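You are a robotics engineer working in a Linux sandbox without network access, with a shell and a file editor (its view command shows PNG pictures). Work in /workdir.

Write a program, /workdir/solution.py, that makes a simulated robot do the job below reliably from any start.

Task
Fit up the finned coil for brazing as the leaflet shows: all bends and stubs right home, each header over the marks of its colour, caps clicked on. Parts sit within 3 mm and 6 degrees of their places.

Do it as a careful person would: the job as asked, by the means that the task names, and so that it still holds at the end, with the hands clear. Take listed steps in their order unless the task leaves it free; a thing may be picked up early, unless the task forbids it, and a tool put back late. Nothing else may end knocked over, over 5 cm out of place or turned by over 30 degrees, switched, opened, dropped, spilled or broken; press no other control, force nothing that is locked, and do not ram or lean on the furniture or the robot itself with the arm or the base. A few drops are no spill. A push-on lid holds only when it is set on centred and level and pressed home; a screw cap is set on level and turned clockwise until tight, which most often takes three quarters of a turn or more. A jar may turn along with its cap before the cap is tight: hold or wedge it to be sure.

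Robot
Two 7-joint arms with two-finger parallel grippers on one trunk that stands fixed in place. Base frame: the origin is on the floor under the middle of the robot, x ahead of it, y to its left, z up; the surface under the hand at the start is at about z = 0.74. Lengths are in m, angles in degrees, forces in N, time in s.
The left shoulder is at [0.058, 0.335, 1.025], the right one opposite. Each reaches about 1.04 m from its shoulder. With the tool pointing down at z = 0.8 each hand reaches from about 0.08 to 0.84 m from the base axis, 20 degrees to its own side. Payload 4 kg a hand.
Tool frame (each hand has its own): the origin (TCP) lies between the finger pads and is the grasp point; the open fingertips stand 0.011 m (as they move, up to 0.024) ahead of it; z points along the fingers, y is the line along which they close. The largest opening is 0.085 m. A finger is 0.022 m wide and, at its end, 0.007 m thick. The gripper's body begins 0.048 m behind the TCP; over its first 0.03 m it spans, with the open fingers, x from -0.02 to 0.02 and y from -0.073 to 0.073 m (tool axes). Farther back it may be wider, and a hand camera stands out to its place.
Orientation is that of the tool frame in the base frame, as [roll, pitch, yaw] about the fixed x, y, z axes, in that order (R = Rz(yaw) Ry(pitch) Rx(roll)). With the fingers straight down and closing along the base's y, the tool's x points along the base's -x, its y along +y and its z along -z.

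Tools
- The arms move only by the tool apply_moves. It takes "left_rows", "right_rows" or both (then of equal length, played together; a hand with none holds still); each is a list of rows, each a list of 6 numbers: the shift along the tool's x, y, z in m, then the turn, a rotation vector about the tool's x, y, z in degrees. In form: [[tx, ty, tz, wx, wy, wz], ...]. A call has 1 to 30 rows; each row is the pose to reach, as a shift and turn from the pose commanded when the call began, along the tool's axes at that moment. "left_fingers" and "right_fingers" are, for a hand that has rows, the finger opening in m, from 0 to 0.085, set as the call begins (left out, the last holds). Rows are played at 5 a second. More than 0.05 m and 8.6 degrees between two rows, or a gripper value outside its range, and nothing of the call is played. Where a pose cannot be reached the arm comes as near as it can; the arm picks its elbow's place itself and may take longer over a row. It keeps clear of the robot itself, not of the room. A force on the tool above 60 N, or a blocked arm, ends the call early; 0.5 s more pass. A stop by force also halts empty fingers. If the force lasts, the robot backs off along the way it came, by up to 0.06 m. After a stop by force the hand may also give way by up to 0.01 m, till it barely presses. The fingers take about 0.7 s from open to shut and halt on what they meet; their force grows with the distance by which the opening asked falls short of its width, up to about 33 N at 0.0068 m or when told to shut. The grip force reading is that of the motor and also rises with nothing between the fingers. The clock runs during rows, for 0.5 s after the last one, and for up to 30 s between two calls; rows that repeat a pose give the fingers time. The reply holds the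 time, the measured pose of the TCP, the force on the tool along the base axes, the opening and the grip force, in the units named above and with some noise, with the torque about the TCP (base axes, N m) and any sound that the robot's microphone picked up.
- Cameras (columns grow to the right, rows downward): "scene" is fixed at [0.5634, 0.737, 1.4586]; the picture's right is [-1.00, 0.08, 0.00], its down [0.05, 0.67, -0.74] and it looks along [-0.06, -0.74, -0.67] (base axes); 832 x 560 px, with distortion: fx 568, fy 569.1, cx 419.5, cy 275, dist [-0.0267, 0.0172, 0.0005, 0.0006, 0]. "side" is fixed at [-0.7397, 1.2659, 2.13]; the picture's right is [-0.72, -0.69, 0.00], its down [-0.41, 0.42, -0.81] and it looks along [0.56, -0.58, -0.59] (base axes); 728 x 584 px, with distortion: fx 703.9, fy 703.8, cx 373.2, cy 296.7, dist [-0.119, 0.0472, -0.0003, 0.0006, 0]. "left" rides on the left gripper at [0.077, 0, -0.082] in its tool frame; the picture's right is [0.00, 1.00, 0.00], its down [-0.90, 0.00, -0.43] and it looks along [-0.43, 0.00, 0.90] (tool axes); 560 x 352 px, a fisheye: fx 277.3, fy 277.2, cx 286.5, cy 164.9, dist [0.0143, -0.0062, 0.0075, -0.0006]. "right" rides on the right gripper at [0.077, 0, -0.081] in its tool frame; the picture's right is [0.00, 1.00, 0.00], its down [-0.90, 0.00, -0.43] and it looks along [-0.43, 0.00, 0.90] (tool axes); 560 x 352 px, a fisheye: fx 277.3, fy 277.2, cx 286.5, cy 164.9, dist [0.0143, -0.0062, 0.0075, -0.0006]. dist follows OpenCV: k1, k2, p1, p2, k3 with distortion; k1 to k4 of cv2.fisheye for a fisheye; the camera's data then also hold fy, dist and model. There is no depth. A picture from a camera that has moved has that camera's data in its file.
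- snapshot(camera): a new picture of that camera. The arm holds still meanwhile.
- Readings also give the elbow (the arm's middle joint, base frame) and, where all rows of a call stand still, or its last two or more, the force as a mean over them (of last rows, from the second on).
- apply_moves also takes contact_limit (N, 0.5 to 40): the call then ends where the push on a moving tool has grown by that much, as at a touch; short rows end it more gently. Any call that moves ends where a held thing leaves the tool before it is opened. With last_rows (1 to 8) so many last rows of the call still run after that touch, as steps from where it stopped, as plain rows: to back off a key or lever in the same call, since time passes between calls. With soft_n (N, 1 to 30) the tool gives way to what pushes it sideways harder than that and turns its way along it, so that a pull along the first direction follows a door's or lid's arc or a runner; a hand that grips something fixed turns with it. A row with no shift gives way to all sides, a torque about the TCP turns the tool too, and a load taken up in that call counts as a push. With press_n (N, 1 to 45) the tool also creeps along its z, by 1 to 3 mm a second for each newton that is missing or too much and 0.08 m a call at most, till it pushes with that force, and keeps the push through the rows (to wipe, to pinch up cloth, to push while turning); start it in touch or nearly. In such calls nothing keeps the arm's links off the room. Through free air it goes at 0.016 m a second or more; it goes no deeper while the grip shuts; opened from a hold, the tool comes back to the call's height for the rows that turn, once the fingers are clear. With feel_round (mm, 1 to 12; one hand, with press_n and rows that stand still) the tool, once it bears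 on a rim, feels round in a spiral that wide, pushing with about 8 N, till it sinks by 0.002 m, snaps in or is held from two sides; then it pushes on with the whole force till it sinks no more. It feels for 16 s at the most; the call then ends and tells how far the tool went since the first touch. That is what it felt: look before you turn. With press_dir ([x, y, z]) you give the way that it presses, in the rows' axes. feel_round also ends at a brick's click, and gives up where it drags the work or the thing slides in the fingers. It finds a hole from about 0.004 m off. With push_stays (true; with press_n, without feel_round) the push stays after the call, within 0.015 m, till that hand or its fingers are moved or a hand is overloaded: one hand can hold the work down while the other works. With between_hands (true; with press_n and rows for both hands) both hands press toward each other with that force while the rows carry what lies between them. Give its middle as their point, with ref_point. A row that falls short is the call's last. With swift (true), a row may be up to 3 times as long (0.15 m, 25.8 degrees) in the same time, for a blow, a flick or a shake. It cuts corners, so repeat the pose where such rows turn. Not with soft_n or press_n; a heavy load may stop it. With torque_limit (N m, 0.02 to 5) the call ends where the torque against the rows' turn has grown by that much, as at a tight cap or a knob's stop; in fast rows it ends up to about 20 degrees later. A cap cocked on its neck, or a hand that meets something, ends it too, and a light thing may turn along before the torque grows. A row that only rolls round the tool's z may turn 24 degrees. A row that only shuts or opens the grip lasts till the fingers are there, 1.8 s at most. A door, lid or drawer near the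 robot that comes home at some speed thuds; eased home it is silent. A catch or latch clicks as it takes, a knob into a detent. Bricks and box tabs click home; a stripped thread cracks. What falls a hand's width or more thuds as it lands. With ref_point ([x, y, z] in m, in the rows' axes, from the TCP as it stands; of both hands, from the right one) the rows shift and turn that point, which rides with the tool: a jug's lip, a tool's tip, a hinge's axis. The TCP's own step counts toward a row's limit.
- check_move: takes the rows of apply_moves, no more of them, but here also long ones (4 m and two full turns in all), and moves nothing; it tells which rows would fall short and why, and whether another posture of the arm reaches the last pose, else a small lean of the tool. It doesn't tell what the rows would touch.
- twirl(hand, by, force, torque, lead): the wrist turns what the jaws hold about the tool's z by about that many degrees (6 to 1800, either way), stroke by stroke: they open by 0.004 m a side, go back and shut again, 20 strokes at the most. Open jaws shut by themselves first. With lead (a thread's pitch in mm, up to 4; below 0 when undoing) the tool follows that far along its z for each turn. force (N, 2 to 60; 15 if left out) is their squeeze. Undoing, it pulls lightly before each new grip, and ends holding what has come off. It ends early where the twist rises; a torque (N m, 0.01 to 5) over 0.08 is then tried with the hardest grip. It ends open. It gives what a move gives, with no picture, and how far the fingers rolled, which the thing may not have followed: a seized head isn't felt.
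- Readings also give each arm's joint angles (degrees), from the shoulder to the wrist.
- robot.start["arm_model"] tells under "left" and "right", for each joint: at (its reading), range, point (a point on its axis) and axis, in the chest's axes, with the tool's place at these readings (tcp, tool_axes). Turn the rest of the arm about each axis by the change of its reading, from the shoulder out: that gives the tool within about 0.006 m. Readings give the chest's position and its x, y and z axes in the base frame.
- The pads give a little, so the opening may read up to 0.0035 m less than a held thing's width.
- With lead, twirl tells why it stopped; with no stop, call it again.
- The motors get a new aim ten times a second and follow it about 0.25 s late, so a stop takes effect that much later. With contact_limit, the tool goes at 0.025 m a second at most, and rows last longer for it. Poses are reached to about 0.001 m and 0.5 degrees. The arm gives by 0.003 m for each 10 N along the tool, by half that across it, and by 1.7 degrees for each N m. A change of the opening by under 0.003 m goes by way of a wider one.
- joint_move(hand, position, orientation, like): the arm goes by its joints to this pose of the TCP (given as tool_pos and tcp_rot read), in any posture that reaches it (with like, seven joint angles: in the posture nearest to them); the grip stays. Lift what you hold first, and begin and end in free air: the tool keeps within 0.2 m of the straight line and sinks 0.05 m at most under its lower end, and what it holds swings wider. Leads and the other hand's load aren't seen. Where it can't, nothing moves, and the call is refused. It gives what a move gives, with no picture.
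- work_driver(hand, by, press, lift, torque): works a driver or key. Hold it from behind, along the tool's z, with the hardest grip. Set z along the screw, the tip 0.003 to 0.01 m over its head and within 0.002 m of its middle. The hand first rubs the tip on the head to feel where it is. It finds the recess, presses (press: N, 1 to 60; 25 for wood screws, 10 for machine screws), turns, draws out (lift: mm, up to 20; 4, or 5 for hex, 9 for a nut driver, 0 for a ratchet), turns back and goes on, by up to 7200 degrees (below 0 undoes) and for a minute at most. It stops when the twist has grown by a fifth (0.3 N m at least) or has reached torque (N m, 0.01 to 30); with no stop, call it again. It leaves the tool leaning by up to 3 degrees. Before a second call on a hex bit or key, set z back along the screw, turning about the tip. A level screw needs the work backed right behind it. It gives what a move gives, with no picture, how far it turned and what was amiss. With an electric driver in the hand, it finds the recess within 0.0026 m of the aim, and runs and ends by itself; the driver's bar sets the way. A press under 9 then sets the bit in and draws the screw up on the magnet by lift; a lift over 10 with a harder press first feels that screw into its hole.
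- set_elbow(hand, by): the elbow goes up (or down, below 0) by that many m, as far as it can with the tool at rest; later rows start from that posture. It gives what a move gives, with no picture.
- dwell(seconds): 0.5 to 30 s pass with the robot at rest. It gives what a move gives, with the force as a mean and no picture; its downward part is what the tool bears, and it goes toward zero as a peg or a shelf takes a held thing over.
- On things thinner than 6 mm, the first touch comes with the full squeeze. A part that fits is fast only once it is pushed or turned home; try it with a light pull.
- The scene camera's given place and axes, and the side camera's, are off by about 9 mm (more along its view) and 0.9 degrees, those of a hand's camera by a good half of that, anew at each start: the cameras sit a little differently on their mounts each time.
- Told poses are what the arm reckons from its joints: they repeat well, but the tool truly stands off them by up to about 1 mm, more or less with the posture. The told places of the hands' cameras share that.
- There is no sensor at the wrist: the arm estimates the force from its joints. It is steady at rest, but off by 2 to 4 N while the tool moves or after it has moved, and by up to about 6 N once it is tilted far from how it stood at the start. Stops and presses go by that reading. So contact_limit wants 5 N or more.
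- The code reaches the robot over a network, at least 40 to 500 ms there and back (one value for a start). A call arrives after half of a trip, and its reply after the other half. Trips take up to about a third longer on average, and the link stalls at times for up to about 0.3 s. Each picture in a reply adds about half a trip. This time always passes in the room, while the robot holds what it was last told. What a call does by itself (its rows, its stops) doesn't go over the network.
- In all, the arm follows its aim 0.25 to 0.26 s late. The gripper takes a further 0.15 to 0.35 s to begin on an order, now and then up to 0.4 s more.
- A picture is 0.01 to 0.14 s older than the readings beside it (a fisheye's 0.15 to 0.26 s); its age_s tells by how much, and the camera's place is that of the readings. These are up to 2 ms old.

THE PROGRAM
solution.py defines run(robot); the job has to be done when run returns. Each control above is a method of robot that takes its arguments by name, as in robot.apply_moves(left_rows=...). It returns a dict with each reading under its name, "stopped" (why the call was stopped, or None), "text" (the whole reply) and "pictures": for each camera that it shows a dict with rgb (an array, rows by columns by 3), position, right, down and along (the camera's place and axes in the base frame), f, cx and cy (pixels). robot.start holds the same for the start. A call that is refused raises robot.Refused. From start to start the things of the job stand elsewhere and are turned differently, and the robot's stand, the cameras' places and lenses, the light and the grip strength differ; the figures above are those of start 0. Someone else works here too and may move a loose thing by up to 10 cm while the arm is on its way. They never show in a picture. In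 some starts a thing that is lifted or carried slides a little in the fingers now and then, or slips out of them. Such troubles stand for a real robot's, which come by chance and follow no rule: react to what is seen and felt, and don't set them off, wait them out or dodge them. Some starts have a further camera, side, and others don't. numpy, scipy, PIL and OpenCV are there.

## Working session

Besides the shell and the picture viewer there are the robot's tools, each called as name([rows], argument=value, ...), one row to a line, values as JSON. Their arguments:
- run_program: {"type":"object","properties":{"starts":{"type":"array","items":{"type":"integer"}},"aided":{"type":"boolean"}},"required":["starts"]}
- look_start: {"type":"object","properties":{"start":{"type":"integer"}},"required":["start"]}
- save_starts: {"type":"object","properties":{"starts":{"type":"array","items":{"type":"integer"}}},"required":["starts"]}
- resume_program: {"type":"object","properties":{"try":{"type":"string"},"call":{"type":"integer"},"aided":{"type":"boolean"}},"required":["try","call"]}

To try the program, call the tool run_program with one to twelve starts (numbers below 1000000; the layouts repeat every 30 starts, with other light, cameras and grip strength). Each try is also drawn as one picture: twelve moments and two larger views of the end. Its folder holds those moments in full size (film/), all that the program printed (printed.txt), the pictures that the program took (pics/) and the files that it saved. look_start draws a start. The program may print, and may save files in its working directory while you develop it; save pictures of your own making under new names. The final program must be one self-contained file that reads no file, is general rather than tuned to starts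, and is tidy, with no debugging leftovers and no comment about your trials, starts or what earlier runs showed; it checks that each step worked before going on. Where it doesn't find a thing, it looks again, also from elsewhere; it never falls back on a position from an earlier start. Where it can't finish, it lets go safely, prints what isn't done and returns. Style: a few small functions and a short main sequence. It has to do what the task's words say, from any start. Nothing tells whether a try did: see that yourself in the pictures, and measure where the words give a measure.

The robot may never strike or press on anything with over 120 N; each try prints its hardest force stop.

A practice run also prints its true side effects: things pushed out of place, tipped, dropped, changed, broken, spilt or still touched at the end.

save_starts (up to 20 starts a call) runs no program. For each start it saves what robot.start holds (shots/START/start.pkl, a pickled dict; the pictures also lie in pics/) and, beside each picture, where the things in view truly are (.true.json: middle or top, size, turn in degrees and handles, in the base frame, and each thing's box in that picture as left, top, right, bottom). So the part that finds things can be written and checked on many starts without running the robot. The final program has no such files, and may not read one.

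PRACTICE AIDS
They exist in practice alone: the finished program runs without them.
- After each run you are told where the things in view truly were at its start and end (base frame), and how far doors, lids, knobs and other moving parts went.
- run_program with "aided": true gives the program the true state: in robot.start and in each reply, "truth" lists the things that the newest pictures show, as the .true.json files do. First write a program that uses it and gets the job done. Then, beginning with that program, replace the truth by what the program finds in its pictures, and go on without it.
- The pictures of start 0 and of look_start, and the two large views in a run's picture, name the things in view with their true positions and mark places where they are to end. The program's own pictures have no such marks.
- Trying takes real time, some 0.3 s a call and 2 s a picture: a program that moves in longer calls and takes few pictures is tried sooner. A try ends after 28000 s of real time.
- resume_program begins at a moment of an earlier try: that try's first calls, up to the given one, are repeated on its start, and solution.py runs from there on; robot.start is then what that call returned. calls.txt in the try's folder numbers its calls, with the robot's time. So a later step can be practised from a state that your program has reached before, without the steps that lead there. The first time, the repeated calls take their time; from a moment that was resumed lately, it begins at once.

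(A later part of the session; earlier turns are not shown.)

```bash
cd /workdir && ls -la . src && cat build.sh && cat src/a_geo.py src/b_shapes.py
```

```text
.:
total 140
drwxr-xr-x 10 agent agent 4096 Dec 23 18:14 .
drwxr-xr-x 22 root  root  4096 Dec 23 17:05 ..
-rwxr-xr-x  1 agent agent   44 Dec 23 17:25 build.sh
-rw-r--r--  1 agent agent 1388 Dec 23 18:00 c1.py
-rw-r--r--  1 agent agent  770 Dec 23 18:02 c2.py
-rw-r--r--  1 agent agent  332 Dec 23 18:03 c3.py
-rw-r--r--  1 agent agent  448 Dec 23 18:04 c4.py
-rw-r--r--  1 agent agent 1277 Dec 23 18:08 c5.py
-rw-r--r--  1 agent agent 1625 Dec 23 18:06 c6.py
-rw-r--r--  1 agent agent  707 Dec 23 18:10 c7.py
-rw-r--r--  1 agent agent 2064 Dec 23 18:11 c8.py
-rw-r--r--  1 agent agent  841 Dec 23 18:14 c9.py
-rw-r--r--  1 agent agent 2056 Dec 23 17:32 lib0.py
-rw-r--r--  1 agent agent 2966 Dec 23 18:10 off.py
drwxr-xr-x  2 agent agent 4096 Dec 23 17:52 old
drwxr-xr-x  2 agent agent 4096 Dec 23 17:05 pics
drwxr-xr-x 23 agent agent 4096 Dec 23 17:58 runs
-rw-r--r--  1 agent agent 2202 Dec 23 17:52 s1.py
-rw-r--r--  1 agent agent  997 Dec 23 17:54 s2.py
-rw-r--r--  1 agent agent  217 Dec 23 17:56 sheet.py
drwxr-xr-x 32 agent agent 4096 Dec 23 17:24 shots
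-rw-r--r--  1 agent agent 3199 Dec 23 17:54 solution.py
drwxr-xr-x  2 agent agent 4096 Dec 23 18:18 src
drwxr-xr-x  3 agent agent 4096 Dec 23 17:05 start0
drwxr-xr-x  2 agent agent 4096 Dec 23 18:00 sv
-rw-r--r--  1 agent agent 2393 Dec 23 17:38 t2.py
-rw-r--r--  1 agent agent  602 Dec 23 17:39 t3.py
-rw-r--r--  1 agent agent 4667 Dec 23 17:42 t4.py
-rw-r--r--  1 agent agent  888 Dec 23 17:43 t5.py
drwxr-xr-x  2 agent agent 4096 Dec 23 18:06 tmp
-rw-r--r--  1 agent agent 2136 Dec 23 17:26 tools.py
-rw-r--r--  1 agent agent 4182 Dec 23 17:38 vis0.py

src:
total 52
drwxr-xr-x  2 agent agent 4096 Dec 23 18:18 .
drwxr-xr-x 10 agent agent 4096 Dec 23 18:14 ..
-rw-r--r--  1 agent agent 2963 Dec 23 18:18 a_geo.py
-rw-r--r--  1 agent agent 9458 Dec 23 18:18 b_shapes.py
-rw-r--r--  1 agent agent 9742 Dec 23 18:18 c_view.py
-rw-r--r--  1 agent agent 4880 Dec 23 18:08 d_find.py
-rw-r--r--  1 agent agent 7678 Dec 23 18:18 e_arm.py
#!/bin/bash
cat "$@" > /workdir/solution.py
"""Fits up a finned coil for brazing: return bends, stubs, headers and caps, as its leaflet shows.

Poses are 4 x 4 matrices in the base frame, lengths in m, angles in degrees.
"""
import collections
import copy
import functools
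import itertools

import cv2
import numpy as np
from scipy import ndimage
from scipy.spatial.transform import Rotation

BENCH = 0.74
UP = np.array([0.0, 0.0, 1.0])
COPPER, RED, BLUE, PALE, SLATE = range(5)


# ---------------------------------------------------------------- geometry

def unit(v):
    return v / (np.linalg.norm(v, axis=-1, keepdims=True) + 1e-12)


def frame(position=(0, 0, 0), axes=np.eye(3)):
    pose = np.eye(4)
    pose[:3, :3], pose[:3, 3] = axes, position
    return pose


def turn(axes, angles):
    return frame(axes=Rotation.from_euler(axes, angles, degrees=True).as_matrix())


def twist(x):
    """The pose of a shift and a rotation vector (radians)."""
    return frame(x[:3], Rotation.from_rotvec(x[3:6]).as_matrix())


def untwist(pose):
    return np.r_[pose[:3, 3], Rotation.from_matrix(pose[:3, :3]).as_rotvec()]


def nudged(pose, x):
    """The pose shifted, and turned about its own origin, along the base axes."""
    return frame(pose[:3, 3] + x[:3], twist(x)[:3, :3] @ pose[:3, :3])


def carry(pose, points):
    return points @ np.swapaxes(pose[..., :3, :3], -1, -2) + pose[..., None, :3, 3]


def lattice(*axes):
    return np.stack(np.meshgrid(*axes, indexing='ij'), -1).reshape(-1, len(axes))


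def fill(low, high, step):
    return lattice(*[np.linspace(a, b, int(np.ceil((b - a) / step)) + 1) for a, b in zip(low, high)])


def ring(axis, count):
    first = unit(np.cross(axis, [0.3, 0.9, 0.1]))
    angle = np.linspace(0, 2 * np.pi, count, endpoint=False)[:, None]
    return np.cos(angle) * first + np.sin(angle) * np.cross(axis, first)


def hits_tubes(eye, points, tubes):
    """Whether the ray through each point meets any tube (two ends and a radius)."""
    ray, along = unit(points - eye), unit(tubes[:, 3:6] - tubes[:, :3])
    length, offset = np.linalg.norm(tubes[:, 3:6] - tubes[:, :3], axis=1), eye - tubes[:, :3]
    start, slope = (offset * along).sum(1), ray @ along.T + 1e-9
    a, b = 1 - slope ** 2 + 1e-9, ray @ offset.T - slope * start
    square = b * b - a * ((offset ** 2).sum(1) - start ** 2 - tubes[:, 6] ** 2)
    root = np.sqrt(np.maximum(square, 0))
    ends = (-start - 0.0005) / slope, (length + 0.0005 - start) / slope
    near, far = np.maximum((-b - root) / a, np.minimum(*ends)), np.minimum((-b + root) / a, np.maximum(*ends))
    return ((square > 0) & (near < far) & (far > 0)).any(1)


def behind_box(eye, points, pose, low, high):
    """Whether a box hides each point from the eye."""
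    inverse = np.linalg.inv(pose)
    start, ray = carry(inverse, eye)[0], (points - eye) @ pose[:3, :3] + 1e-9
    a, b = (low - start) / ray, (high - start) / ray
    return np.maximum(np.minimum(a, b).max(1), 0) < np.minimum(np.maximum(a, b).min(1), 1)


# ---------------------------------------------------------------- the hand and the things of the job

DOWN = turn('y', 180)
FINGERTIP, GAP = 0.0235, 0.02
SOCKET_DEPTH, STUB_LENGTH = 0.014, 0.062


def gripper_boxes(opening):
    """Boxes (low corner, high corner) in the tool frame that enclose the hand."""
    inner = opening / 2
    tip = np.interp(opening, (0, 0.04, 0.065, 0.085), (0.024, 0.022, 0.018, 0.011))
    finger = [((-0.011, inner, tip - 0.02), (0.011, inner + 0.009, tip)),
              ((-0.011, inner, tip - 0.043), (0.011, inner + 0.014, tip - 0.02)),
              ((-0.017, inner, tip - 0.07), (0.017, inner + 0.034, tip - 0.04))]
    mirrored = [((a[0], -b[1], a[2]), (b[0], -a[1], b[2])) for a, b in finger]
    body = [((-0.02, -0.066 - inner / 4, -0.1), (0.02, 0.066 + inner / 4, -0.05)),
            ((-0.056, -0.04, -0.135), (0.04, 0.04, -0.085)),
            ((0.04, -0.018, -0.135), (0.101, 0.018, -0.083)),
            ((-0.047, -0.047, -0.19), (0.087, 0.047, -0.135)),
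            ((-0.05, -0.05, -0.36), (0.05, 0.05, -0.19))]
    return np.array(finger + mirrored + body)


@functools.lru_cache(None)
def gripper_points(opening):
    return np.vstack([fill(low, high, 0.012 if high[2] > -0.04 else 0.022) for low, high in gripper_boxes(opening)])


def weighed(points, colour, weight):
    return np.c_[points, np.full(len(points), colour), np.full(len(points), weight / len(points))]


class Shape:
    """Pipes (path, radius, colour), sampled as the cameras and the fingers meet them."""

    def __init__(self, *pipes):
        tubes, curves, skin = [], [], []
        for path, radius, colour in pipes:
            path = np.array(path, float)
            for a, b in zip(path, path[1:]):
                count = max(1, round(np.linalg.norm(b - a) / 0.003))
                middles = [a + (b - a) * (i + 0.5) / count for i in range(count)]
                tubes.append([*a, *b, radius])
                curves += [[*p, *unit(b - a), radius, colour] for p in middles]
                skin += [p + r * ring(unit(b - a), 12) for p in [a, *middles, b] for r in (radius, radius / 2)]
            for end, inner in ((path[0], path[1]), (path[-1], path[-2])):
                axis = unit(end - inner)
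                curves += [[*(end + radius * e), *np.cross(axis, e), 0, colour] for e in ring(axis, 18)]
        self.tubes, self.curves, self.skin = np.array(tubes), np.array(curves), np.vstack(skin)

    def tubes_at(self, pose):
        return np.c_[carry(pose, self.tubes[:, :3]), carry(pose, self.tubes[:, 3:6]), self.tubes[:, 6]]

    def distance(self, points):
        """How far each point, given in the shape's own frame, lies outside it."""
        start, span = self.tubes[:, :3], self.tubes[:, 3:6] - self.tubes[:, :3]
        length = np.linalg.norm(span, axis=1)
        offset = points[..., None, :] - start
        along = (offset * unit(span)).sum(-1)
        across = np.sqrt(np.maximum((offset ** 2).sum(-1) - along ** 2, 0)) - self.tubes[:, 6]
        beyond = abs(along - length / 2) - length / 2
        return (np.hypot(np.maximum(across, 0), np.maximum(beyond, 0)) + np.minimum(np.maximum(across, beyond), 0)).min(-1)

    def template(self):
        """Points (x, y, z, colour, weight) that should show its colours and, weighed down, that should not."""
        cores = self.curves[self.curves[:, 6] > 0][::2]
        around = fill(self.skin.min(0) - 0.009, self.skin.max(0) + 0.009, 0.0035)
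        around = around[abs(self.distance(around) - 0.008) < 0.001]
        around = around[np.linspace(0, len(around) - 1, 48).astype(int)]
        colours = np.unique(cores[:, 7])
        inside = [np.vstack([c[:3] + 0.5 * c[6] * ring(c[3:6], 3) for c in cores if c[7] == colour]) for colour in colours]
        return np.vstack([weighed(around, colours[0], -0.8)] + [weighed(*pair, 1 / len(colours)) for pair in zip(inside, colours)])


class Kind(Shape):
    """A kind of part. Its origin is under its middle, as it is fitted; rise is that origin's height over the socket rims.

    grasps are (tool pose in the part's frame, width, cost), twins the turns that leave it looking the same,
    and leans the angles about its x at which it may rest.
    """

    def __init__(self, name, pipes, rise, grasps, twins, leans):
        super().__init__(*pipes)
        self.name, self.rise, self.twins, self.leans = name, rise, np.array(twins), leans
        self.round = len(twins) > 2
        cores = self.curves[self.curves[:, 6] > 0, :3]
        self.heart = cores[np.linalg.norm(cores - cores.mean(0), axis=1).argmin()]
        grasps = [g for g in grasps if self.distance(carry(g[0], gripper_points(g[1] + GAP))).min() > 0.002]
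        self.grasps, self.widths, self.costs = map(np.array, zip(*grasps))

    def resting(self, lean, yaw, floor):
        """The pose in which it rests on a floor, with its heart over the origin."""
        pose = turn('xz', (lean, yaw)) @ frame(-self.heart)
        return frame((floor - carry(pose, self.skin)[:, 2].min()) * UP) @ pose


def pinches(point, closing, width, depths, leans=range(-45, 46, 15), cost=0.0):
    """Grasps from above a point of a part, closing along its x or y. The fingertips go a depth past the point."""
    return [(frame(point) @ turn('yz', (lean, 90 * (closing == 'x'))) @ DOWN @ frame((depth - FINGERTIP) * UP),
             width, cost + (lean / 30) ** 2 + 1.5 * i) for lean in leans for i, depth in enumerate(depths)]


HALF_TURNS = [turn('z', 0), turn('z', 180)]
SPINS = [turn('z', angle) for angle in range(0, 360, 15)]


def bend(name, half):
    arc = [(half - 0.025 + 0.025 * np.cos(a), 0, 0.021 + 0.025 * np.sin(a)) for a in np.linspace(0, np.pi / 2, 6)]
    side = [(half, 0, 0)] + arc
    path = side + [(-x, y, z) for x, y, z in side[::-1] if x > 1e-6]
    grasps = pinches((0, 0, 0.046), 'y', 0.016, (0.017, 0.011))
    for x in (-half, half):
        grasps += pinches((x, 0, 0.015), 'x', 0.016, (-0.002,), (-45, 45), 3)
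    return Kind(name, [(path, 0.008, COPPER)], -SOCKET_DEPTH, grasps, HALF_TURNS, (0, 90))


def stub():
    grasps = pinches((0, 0, 0.052), 'y', 0.016, (0.018, 0.011))
    for height in (0.05, 0.04, 0.03):
        grasps += pinches((0, 0, height), 'y', 0.016, (-0.002,), (-45, 45), 3)
    twins = SPINS + [spin @ frame(STUB_LENGTH * UP) @ turn('y', 180) for spin in SPINS]
    return Kind('stub', [([(0, 0, 0), STUB_LENGTH * UP], 0.008, COPPER)], -SOCKET_DEPTH, grasps, twins, (0, 25, 50, 75, 90))


def header_and_cap(word, colour, radius):
    axis, top, rise = radius + 0.017, 2 * radius + 0.041, STUB_LENGTH - 2 * SOCKET_DEPTH
    stops = (-0.0645, -0.0335, -0.0175, 0.0175, 0.0335, 0.0645)
    pipes = [([(a, 0, axis), (b, 0, axis)], radius, colour if i % 2 else COPPER) for i, (a, b) in enumerate(zip(stops, stops[1:]))]
    pipes += [([(x, 0, 0), (x, 0, 0.02)], 0.0095, COPPER) for x in (-0.05, 0.05)]
    pipes += [([(0, 0, top - 0.027), (0, 0, top)], 0.008, COPPER)]
    grasps = (pinches((0, 0, axis), 'y', 2 * radius, (0.009,))
              + pinches((0, 0, top - 0.009), 'x', 0.016, (0.003, -0.002), (-90, -45, -30, 30, 45, 90), 3))
    header = Kind(f'{word} header', pipes, rise, grasps, HALF_TURNS, (0, 85, 99))
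    pipes = [([(0, 0, 0), (0, 0, 0.003)], 0.0114, colour), ([(0, 0, 0.003), (0, 0, 0.0167)], 0.0103, colour)]
    grasps = (pinches((0, 0, 0.008), 'y', 0.022, (0.007, 0.004, 0.001, -0.002))
              + pinches((0, 0, 0.008), 'y', 0.022, (0.001, -0.002), (-135, 135), 3))
    return header, Kind(f'{word} cap', pipes, rise + top - SOCKET_DEPTH, grasps, SPINS, (0, 90))


LONG, SHORT, STUB = bend('long bend', 0.025 * np.sqrt(2)), bend('short bend', 0.025), stub()
RED_HEADER, RED_CAP = header_and_cap('red', RED, 0.011)
BLUE_HEADER, BLUE_CAP = header_and_cap('blue', BLUE, 0.014)
KINDS = (RED_HEADER, BLUE_HEADER, LONG, SHORT, STUB, RED_CAP, BLUE_CAP)

# The coil's frame lies in the middle of its socket rims; columns count along x from the red end, rows along y.
RIMS = BENCH + 0.104
COIL_BOX = np.array([-0.186, -0.103, -0.104]), np.array([0.186, 0.103, -0.0135])
RED_MARKS, BLUE_MARKS = ((0, 0), (0, 2)), ((6, 1), (6, 3))


def socket(column, row):
    return np.array([(column - 3) * 0.05, (row - 1.5) * 0.05, 0.0])


SOCKET_PLACES = np.array([socket(*place) for place in lattice(range(7), range(4))])
SOCKETS = Shape(*[([p - 0.0135 * UP, p], 0.0095, COPPER) for p in SOCKET_PLACES])
LEAFLET_BOX = np.array([0, -0.212, 0]), np.array([0.002, 0.212, 0.305])
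LEAFLET_LEAN = turn('y', 30)

Part = collections.namedtuple('Part', 'kind pose')


def seat(kind, first, second):
    """A part as it is to end, in the coil's frame, over two sockets."""
    a, b = socket(*first), socket(*second)
    return Part(kind, frame((a + b) / 2 + kind.rise * UP) @ turn('z', np.degrees(np.arctan2(b[1] - a[1], b[0] - a[0]))))


# The leaflet's steps, in its order.
SEATS = [seat(LONG, (0, 1), (1, 0)), seat(LONG, (3, 1), (4, 2)),
         seat(SHORT, (0, 3), (1, 3)), seat(SHORT, (1, 1), (1, 2)), seat(SHORT, (2, 2), (2, 3)),
         seat(SHORT, (2, 0), (2, 1)), seat(SHORT, (3, 0), (4, 0)),
         seat(SHORT, (3, 2), (3, 3)), seat(SHORT, (4, 3), (5, 3)), seat(SHORT, (5, 2), (6, 2)),
         seat(SHORT, (4, 1), (5, 1)), seat(SHORT, (5, 0), (6, 0)),
         *[seat(STUB, mark, mark) for mark in RED_MARKS + BLUE_MARKS],
         seat(RED_HEADER, *RED_MARKS), seat(BLUE_HEADER, *BLUE_MARKS), seat(RED_CAP, *RED_MARKS), seat(BLUE_CAP, *BLUE_MARKS)]
```

```bash
cd /workdir && cat src/c_view.py src/d_find.py
```

```text
# ---------------------------------------------------------------- seeing

def ramp(value, low, high):
    return np.clip((value - low) / (high - low), 0, 1)


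class View:
    """A picture of a hand camera, with what each pixel's colour says. mount and gain are that camera's corrections."""

    def __init__(self, picture, hand, opening, mount, gain):
        self.lens, self.hand, self.opening, self.mount, self.gain = picture, hand, opening, mount, gain
        self.told = frame(picture['position'], np.c_[picture['right'], picture['down'], picture['along']])
        self.boxes = []
        self.develop()

    def develop(self):
        self.rgb = cv2.GaussianBlur((self.lens['rgb'] * self.gain).astype(np.float32), (0, 0), 0.7)
        red, green, blue = np.moveaxis(np.log(self.rgb + 4), 2, 0)
        warm, yellow = red - green, green - blue
        paints = np.dstack([ramp(warm, 0.32, 0.42) * ramp(yellow - 0.5 * warm, -0.06, 0.02),
                            ramp(warm, 0.45, 0.65) * ramp(yellow - 0.35 * warm, 0.05, -0.05),
                            ramp(-warm - yellow, 0.4, 0.65)])
        self.colours = np.dstack([cv2.morphologyEx(paints, cv2.MORPH_CLOSE, np.ones((5, 5))),
                                  ramp(abs(warm), 0.2, 0.12) * ramp(green, 4.0, 4.6), ramp(-warm - yellow, 0.03, 0.13)])
        self.clear = np.pad(np.ones(np.subtract(warm.shape, 8), np.uint8), 4)
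        for low, high in gripper_boxes(self.opening)[:7]:
            corners = self.pixels(carry(self.hand, fill(np.maximum(low, (-1, -1, -0.06)) - 0.001, high + 0.001, 0.02)))
            cv2.fillConvexPoly(self.clear, cv2.convexHull(corners.astype(np.int32)), 0)

    @property
    def camera(self):
        return self.told @ twist(self.mount)

    def pixels(self, points):
        camera, lens = self.camera.astype(np.float32), self.lens
        x, y, z = np.moveaxis((points.astype(np.float32) - camera[:3, 3]) @ camera[:3, :3], -1, 0)
        radius = np.hypot(x, y) + 1e-9
        angle = np.arctan2(radius, z)
        scale = angle * np.polyval(np.float32([*lens['dist'][::-1], 1]), np.minimum(angle, 1.3) ** 2) / radius
        return np.stack([lens['f'] * x * scale + lens['cx'], lens['fy'] * y * scale + lens['cy']], -1).astype(np.float32)

    def past(self, boxes=(), parts=()):
        """The same view, blind behind boxes (pose, low, high) and where parts (shape, pose) show."""
        view = copy.copy(self)
        view.boxes, view.clear = [*self.boxes, *boxes], self.clear.copy()
        for shape, pose in parts:
            ends = carry(pose, shape.tubes[:, :6].reshape(-1, 3)).reshape(-1, 2, 3)
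            widths = 2 * shape.tubes[:, 6] * self.lens['f'] / np.linalg.norm(ends - self.camera[:3, 3], axis=2).min(1)
            for (a, b), width in zip(self.pixels(ends).round().astype(int).tolist(), widths):
                cv2.line(view.clear, a, b, 0, int(min(width, 200)) + 3)
        return view

    def in_hand(self):
        """The same view, in the tool's frame."""
        view = copy.copy(self)
        view.told, view.boxes = np.linalg.inv(self.hand) @ self.told, []
        return view

    def sees(self, points):
        """Which points are in plain sight, and the pixels of those."""
        column, row = np.clip(self.pixels(points).round().astype(int), 0, np.subtract(self.clear.shape[::-1], 1)).T
        seen = (self.clear[row, column] > 0) & (np.hypot(column - self.lens['cx'], row - self.lens['cy']) < self.lens['f'])
        for box in self.boxes:
            seen[seen] = ~behind_box(self.camera[:3, 3], points[seen], *box)
        return seen, (row[seen], column[seen])


def evidence(views, points):
    """For each point and colour, how well the views that see it agree on that colour, from 0 to 1."""
    total, count = np.zeros((len(points), 5), np.float32), np.zeros((len(points), 1), np.float32)
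    for view in views:
        near = np.flatnonzero(((points[:, :2] - view.camera[:2, 3]) ** 2).sum(1) < 0.5 ** 2)
        seen, pixels = view.sees(points[near])
        total[near[seen]] += view.colours[pixels]
        count[near[seen]] += 1
    return (total / (count + 0.5)) ** 2


class Field:
    """The evidence of some views, on a grid."""

    def __init__(self, views, low, high, step):
        self.axes = [np.arange(a, b + step / 2, step) for a, b in zip(low, high)]
        self.low, self.step = np.array(low), step
        self.values = evidence(views, lattice(*self.axes)).reshape(*map(len, self.axes), 5)

    def renew(self, views, spot, reach):
        """Takes the evidence round a spot anew."""
        x, y = (np.flatnonzero(abs(axis - middle) < reach) for axis, middle in zip(self.axes, spot))
        points = lattice(self.axes[0][x], self.axes[1][y], self.axes[2])
        self.values[np.ix_(x, y)] = evidence(views, points).reshape(len(x), len(y), -1, 5)

    def match(self, template, poses, spots):
        """The template's scores, for each of the poses shifted to each of the spots (x, y)."""
        margin = int(np.ceil(abs(carry(poses, template[:, :3])[..., :2]).max() / self.step)) + 1
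        values = np.pad(self.values, ((margin, margin), (margin, margin), (1, 1), (0, 0)))
        strides = np.array(values.strides[:3]) // values.itemsize
        base = (((spots - self.low[:2]) / self.step).round().astype(int) + margin) @ strides[:2]
        cells = ((carry(poses, template[:, :3]) - self.low * UP) / self.step).round().astype(int)
        cells[..., 2] = np.clip(cells[..., 2] + 1, 0, values.shape[2] - 1)
        return np.array([values.take(base[:, None] + cell @ strides + template[:, 3].astype(int)) @ template[:, 4] for cell in cells])


def best_match(scores, poses, spots):
    pose, spot = np.unravel_index(scores.argmax(), scores.shape)
    return frame((*spots[spot], 0)) @ poses[pose]


HUES = np.array([[1, -0.5, -0.5], [1, -1, 0], [-0.7, 0, 0.7]], np.float32)


def outline(view, shape, pose, reach):
    """Points of the shape's outline in a view: their places, normals per pixel, and where and how clearly an edge lies."""
    eye, curves = view.camera[:3, 3], shape.curves
    middle = carry(pose, curves[:, :3])
    normal = np.cross(curves[:, 3:6] @ pose[:3, :3].T, unit(middle - eye))
    keep = np.tile(np.linalg.norm(normal, axis=1) > 0.25, 2)
    normal, curves = np.r_[unit(normal), -unit(normal)], np.r_[curves, curves]
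    points = np.r_[middle, middle] + normal * curves[:, 6:7]
    for gap in (0.003, -0.002):
        keep[keep] = view.sees((points + gap * normal)[keep])[0]
    for gap in (0.0015, 0.003):
        keep[keep] = ~hits_tubes(eye, (points + gap * normal)[keep], shape.tubes_at(pose))
    points, normal, hue = points[keep], normal[keep], HUES[curves[keep, 7].astype(int)]
    if not len(points):
        return points, normal, np.zeros(0), np.zeros(0)
    pixel = np.linalg.norm(points - eye, axis=1)[:, None] / view.lens['f']
    steps = np.arange(-int(2 * reach) - 5, int(2 * reach) + 6) / 2
    lines = view.pixels(points[:, None] + (normal * pixel)[:, None] * steps[:, None])
    rgb = cv2.remap(view.rgb, lines, None, cv2.INTER_LINEAR, borderMode=cv2.BORDER_REPLICATE)
    tint = (np.log(rgb + 4) * hue[:, None]).sum(2)
    drop = np.clip(tint[:, :-10] - tint[:, 10:], 0, 0.4)
    score = drop * (np.linalg.norm(np.sqrt(rgb[:, 4:-6]) - np.sqrt(rgb[:, 6:-4]), axis=2)
                    + 5 * np.maximum(tint[:, 4:-6] - tint[:, 6:-4], 0))
    line, peak = np.arange(len(points)), np.clip(score.argmax(1), 1, score.shape[1] - 2)
    before, top, after = (score[line, peak + i] for i in (-1, 0, 1))
    offset = steps[5:-5][peak] + np.clip(0.25 * (before - after) / np.minimum(before - 2 * top + after, -1e-9), -0.5, 0.5)
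    return points, normal / pixel, offset, ramp(drop[line, peak], 0.08, 0.28) * (top >= np.maximum(before, after))


def robust_step(slopes, offsets, weights, spread, moved, scale):
    """The step that best explains the offsets, with a prior of that spread about a start that it has moved from."""
    step, prior = np.zeros(len(spread)), np.diag(np.asarray(spread, float) ** -2)
    for _ in range(4):
        weighed = slopes.T * (0.3 * weights / (1 + ((offsets - slopes @ step) / scale) ** 2))
        step = np.linalg.solve(weighed @ slopes + prior, weighed @ offsets - prior @ moved)
    return step


def fit(views, shape, pose, spread, reaches=(7, 5, 3, 3), mounts=()):
    """Moves the shape (and any given camera mounts) until its outline lies on the pictures' edges.

    Returns the pose and, for each view, the share of the outline that was found there and that outline's length.
    """
    spread = np.r_[spread, np.tile([0.005] * 3 + [0.01] * 3, len(mounts)), 0.5]
    moved = np.r_[np.zeros(6), *mounts, 0]
    for reach in reaches:
        found = [outline(view, shape, pose, reach) for view in views]
        slopes = []
        for view, (points, normal, _, _) in zip(views, found):
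            axes, eye = view.camera[:3, :3], view.camera[:3, 3]
            by_mount = -np.c_[normal @ axes, np.cross(points - eye, normal) @ axes]
            slopes.append(np.hstack([normal, np.cross(points - pose[:3, 3], normal),
                                     *[by_mount * (mount is view.mount) for mount in mounts], np.ones((len(points), 1))]))
        offsets, weights = (np.concatenate([f[i] for f in found]) for i in (2, 3))
        step = robust_step(np.vstack(slopes), offsets, weights, spread, moved, reach / 4)
        pose, moved = nudged(pose, step), moved + np.r_[step[:-1], 0]
        for i, mount in enumerate(mounts):
            mount += step[6 * i + 6:6 * i + 12]
    hits = [(weight * (abs(offset - slope @ step) < 1.2)).sum() for slope, (_, _, offset, weight) in zip(slopes, found)]
    return pose, np.array(hits), np.array([len(slope) for slope in slopes])


# ---------------------------------------------------------------- finding things

AREA = np.array([0.14, -0.72]), np.array([0.94, 0.64])
FLAT = (0.01, 0.01, 1e-5, 1e-5, 1e-5, 0.1)
FREE = (0.006, 0.006, 0.006, 0.15, 0.15, 0.15)


def find_coil(views):
    """The coil's pose, roughly, from its pale plate, its sockets and its marks; None if it isn't in sight."""
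    plate = RIMS + COIL_BOX[1][2]
    field = Field(views, (*AREA[0], plate), (*AREA[1], plate), 0.005)
    around = fill((-0.205, -0.122, 0), (0.205, 0.122, 0), 0.03)
    marks = [np.vstack([socket(*place) + 0.015 * ring(UP, 6) for place in places]) for places in (RED_MARKS, BLUE_MARKS)]
    template = np.r_[weighed(fill((-0.175, -0.095, 0), (0.175, 0.095, 0), 0.051), PALE, 1), weighed(SOCKET_PLACES, PALE, -0.7),
                     weighed(around[(abs(around[:, :2]) > (0.2, 0.12)).any(1)], PALE, -0.7),
                     weighed(marks[0], RED, 0.5), weighed(marks[1], BLUE, 0.5)]
    pale = ndimage.uniform_filter(field.values[:, :, 0, PALE], 30)
    spots = np.argwhere(pale >= 0.6 * pale.max()) * field.step + AREA[0]
    poses = np.array([frame(plate * UP) @ turn('z', yaw) for yaw in range(0, 360, 3)])
    scores = field.match(template, poses, spots)
    return frame((RIMS - plate) * UP) @ best_match(scores, poses, spots) if scores.max() > 0.25 else None


def find_leaflet(views):
    """The pose of the leaflet's face, from the middle of its lower edge; None if it isn't in sight."""
    field = Field(views, (0.3, -0.6, BENCH), (1.15, 0.6, BENCH + 0.28), 0.01)
    around = fill((0, -0.232, -0.02), (0, 0.232, 0.22), 0.03)
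    template = np.r_[weighed(fill((0, -0.2, 0.012), (0, 0.2, 0.2), 0.04), PALE, 1),
                     weighed(around[(abs(around[:, 1]) > 0.23) | (around[:, 2] < 0)], PALE, -1)]
    poses = np.array([frame(BENCH * UP) @ turn('z', yaw) @ LEAFLET_LEAN for yaw in range(-45, 46, 3)])
    spots = fill((0.4, -0.35), (1.0, 0.35), 0.01)
    scores = field.match(template, poses, spots)
    return best_match(scores, poses, spots) if scores.max() > 0.2 else None


def calibrate(views, coil):
    """Corrects the cameras' mounts on the grid of sockets and their colours on the plate. Returns the coil's pose."""
    mounts = list({id(view.mount): view.mount for view in views}.values())
    coil = fit(close_to(views, coil[:2, 3], 0.4), SOCKETS, coil, FLAT, (8, 8, 6, 4, 3, 3), mounts)[0]
    plate = carry(coil, fill((-0.125, -0.05, COIL_BOX[1][2]), (0.125, 0.05, COIL_BOX[1][2]), 0.0501))
    for mount in mounts:
        own = [view for view in views if view.mount is mount]
        white = np.median(np.vstack([view.rgb[view.sees(plate)[1]] for view in own]), axis=0)
        own[0].gain *= np.clip(white[1] / white, 0.85, 1.15)
    for view in views:
        view.develop()
    return coil


def close_to(views, spot, reach=0.45):
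    return [view for view in views if np.linalg.norm(view.camera[:2, 3] - spot) < reach]


def likeness(views, kind, pose):
    points, colour, weight = np.hsplit(kind.template, (3, 4))
    return float(weight[:, 0] @ np.take_along_axis(evidence(views, carry(pose, points)), colour.astype(int), 1)[:, 0])


def find_parts(views, wanted, area=AREA, DEBUG=None):
    """Yields (kind, pose) for up to wanted[kind] parts that rest on the bench, a tray or its rails."""
    field = Field(views, (*area[0], BENCH + 0.004), (*area[1], BENCH + 0.08), 0.004)
    for kind, count in wanted.items():
        rests = np.array([kind.resting(lean, yaw, BENCH + floor) for lean in kind.leans for floor in (0, 0.009, 0.021)
                          for yaw in range(0, 360, 12)])
        spots = np.argwhere(field.values[..., int(kind.curves[0, 7])].max(2) > 0.3) * field.step + field.low[:2]
        scores = field.match(kind.template, rests, spots)
        for i in range(count + 1):
            if not len(spots) or scores.max() < 0.1: break
            spot = spots[scores.max(0).argmax()]
            distance, near = np.linalg.norm(spots - spot, axis=1), close_to(views, spot)
            tries = []
            for poses, local in zip(np.split(rests, len(kind.leans)), np.split(scores * (distance < 0.02), len(kind.leans))):
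                if local.max() > 0.6 * scores.max():
                    pose, hits, length = fit(near, kind, best_match(local, poses, spots), FREE)
                    tries.append((likeness(near, kind, pose), hits.sum() / max(length.sum(), 1), (length > 10).sum(), pose))
            b, c, n, pose = max(tries, key=lambda t: t[0] + t[1])
            DEBUG.append((kind if i < count else None, pose, scores.max(), b, c, n))
            if i == count: break
            views = [view.past(parts=[(kind, pose)]) for view in views]
            field.renew(close_to(views, spot, 0.6), spot, 0.11)
            scores[:, distance < 0.14] = field.match(kind.template, rests, spots[distance < 0.14])
            yield kind, pose
```

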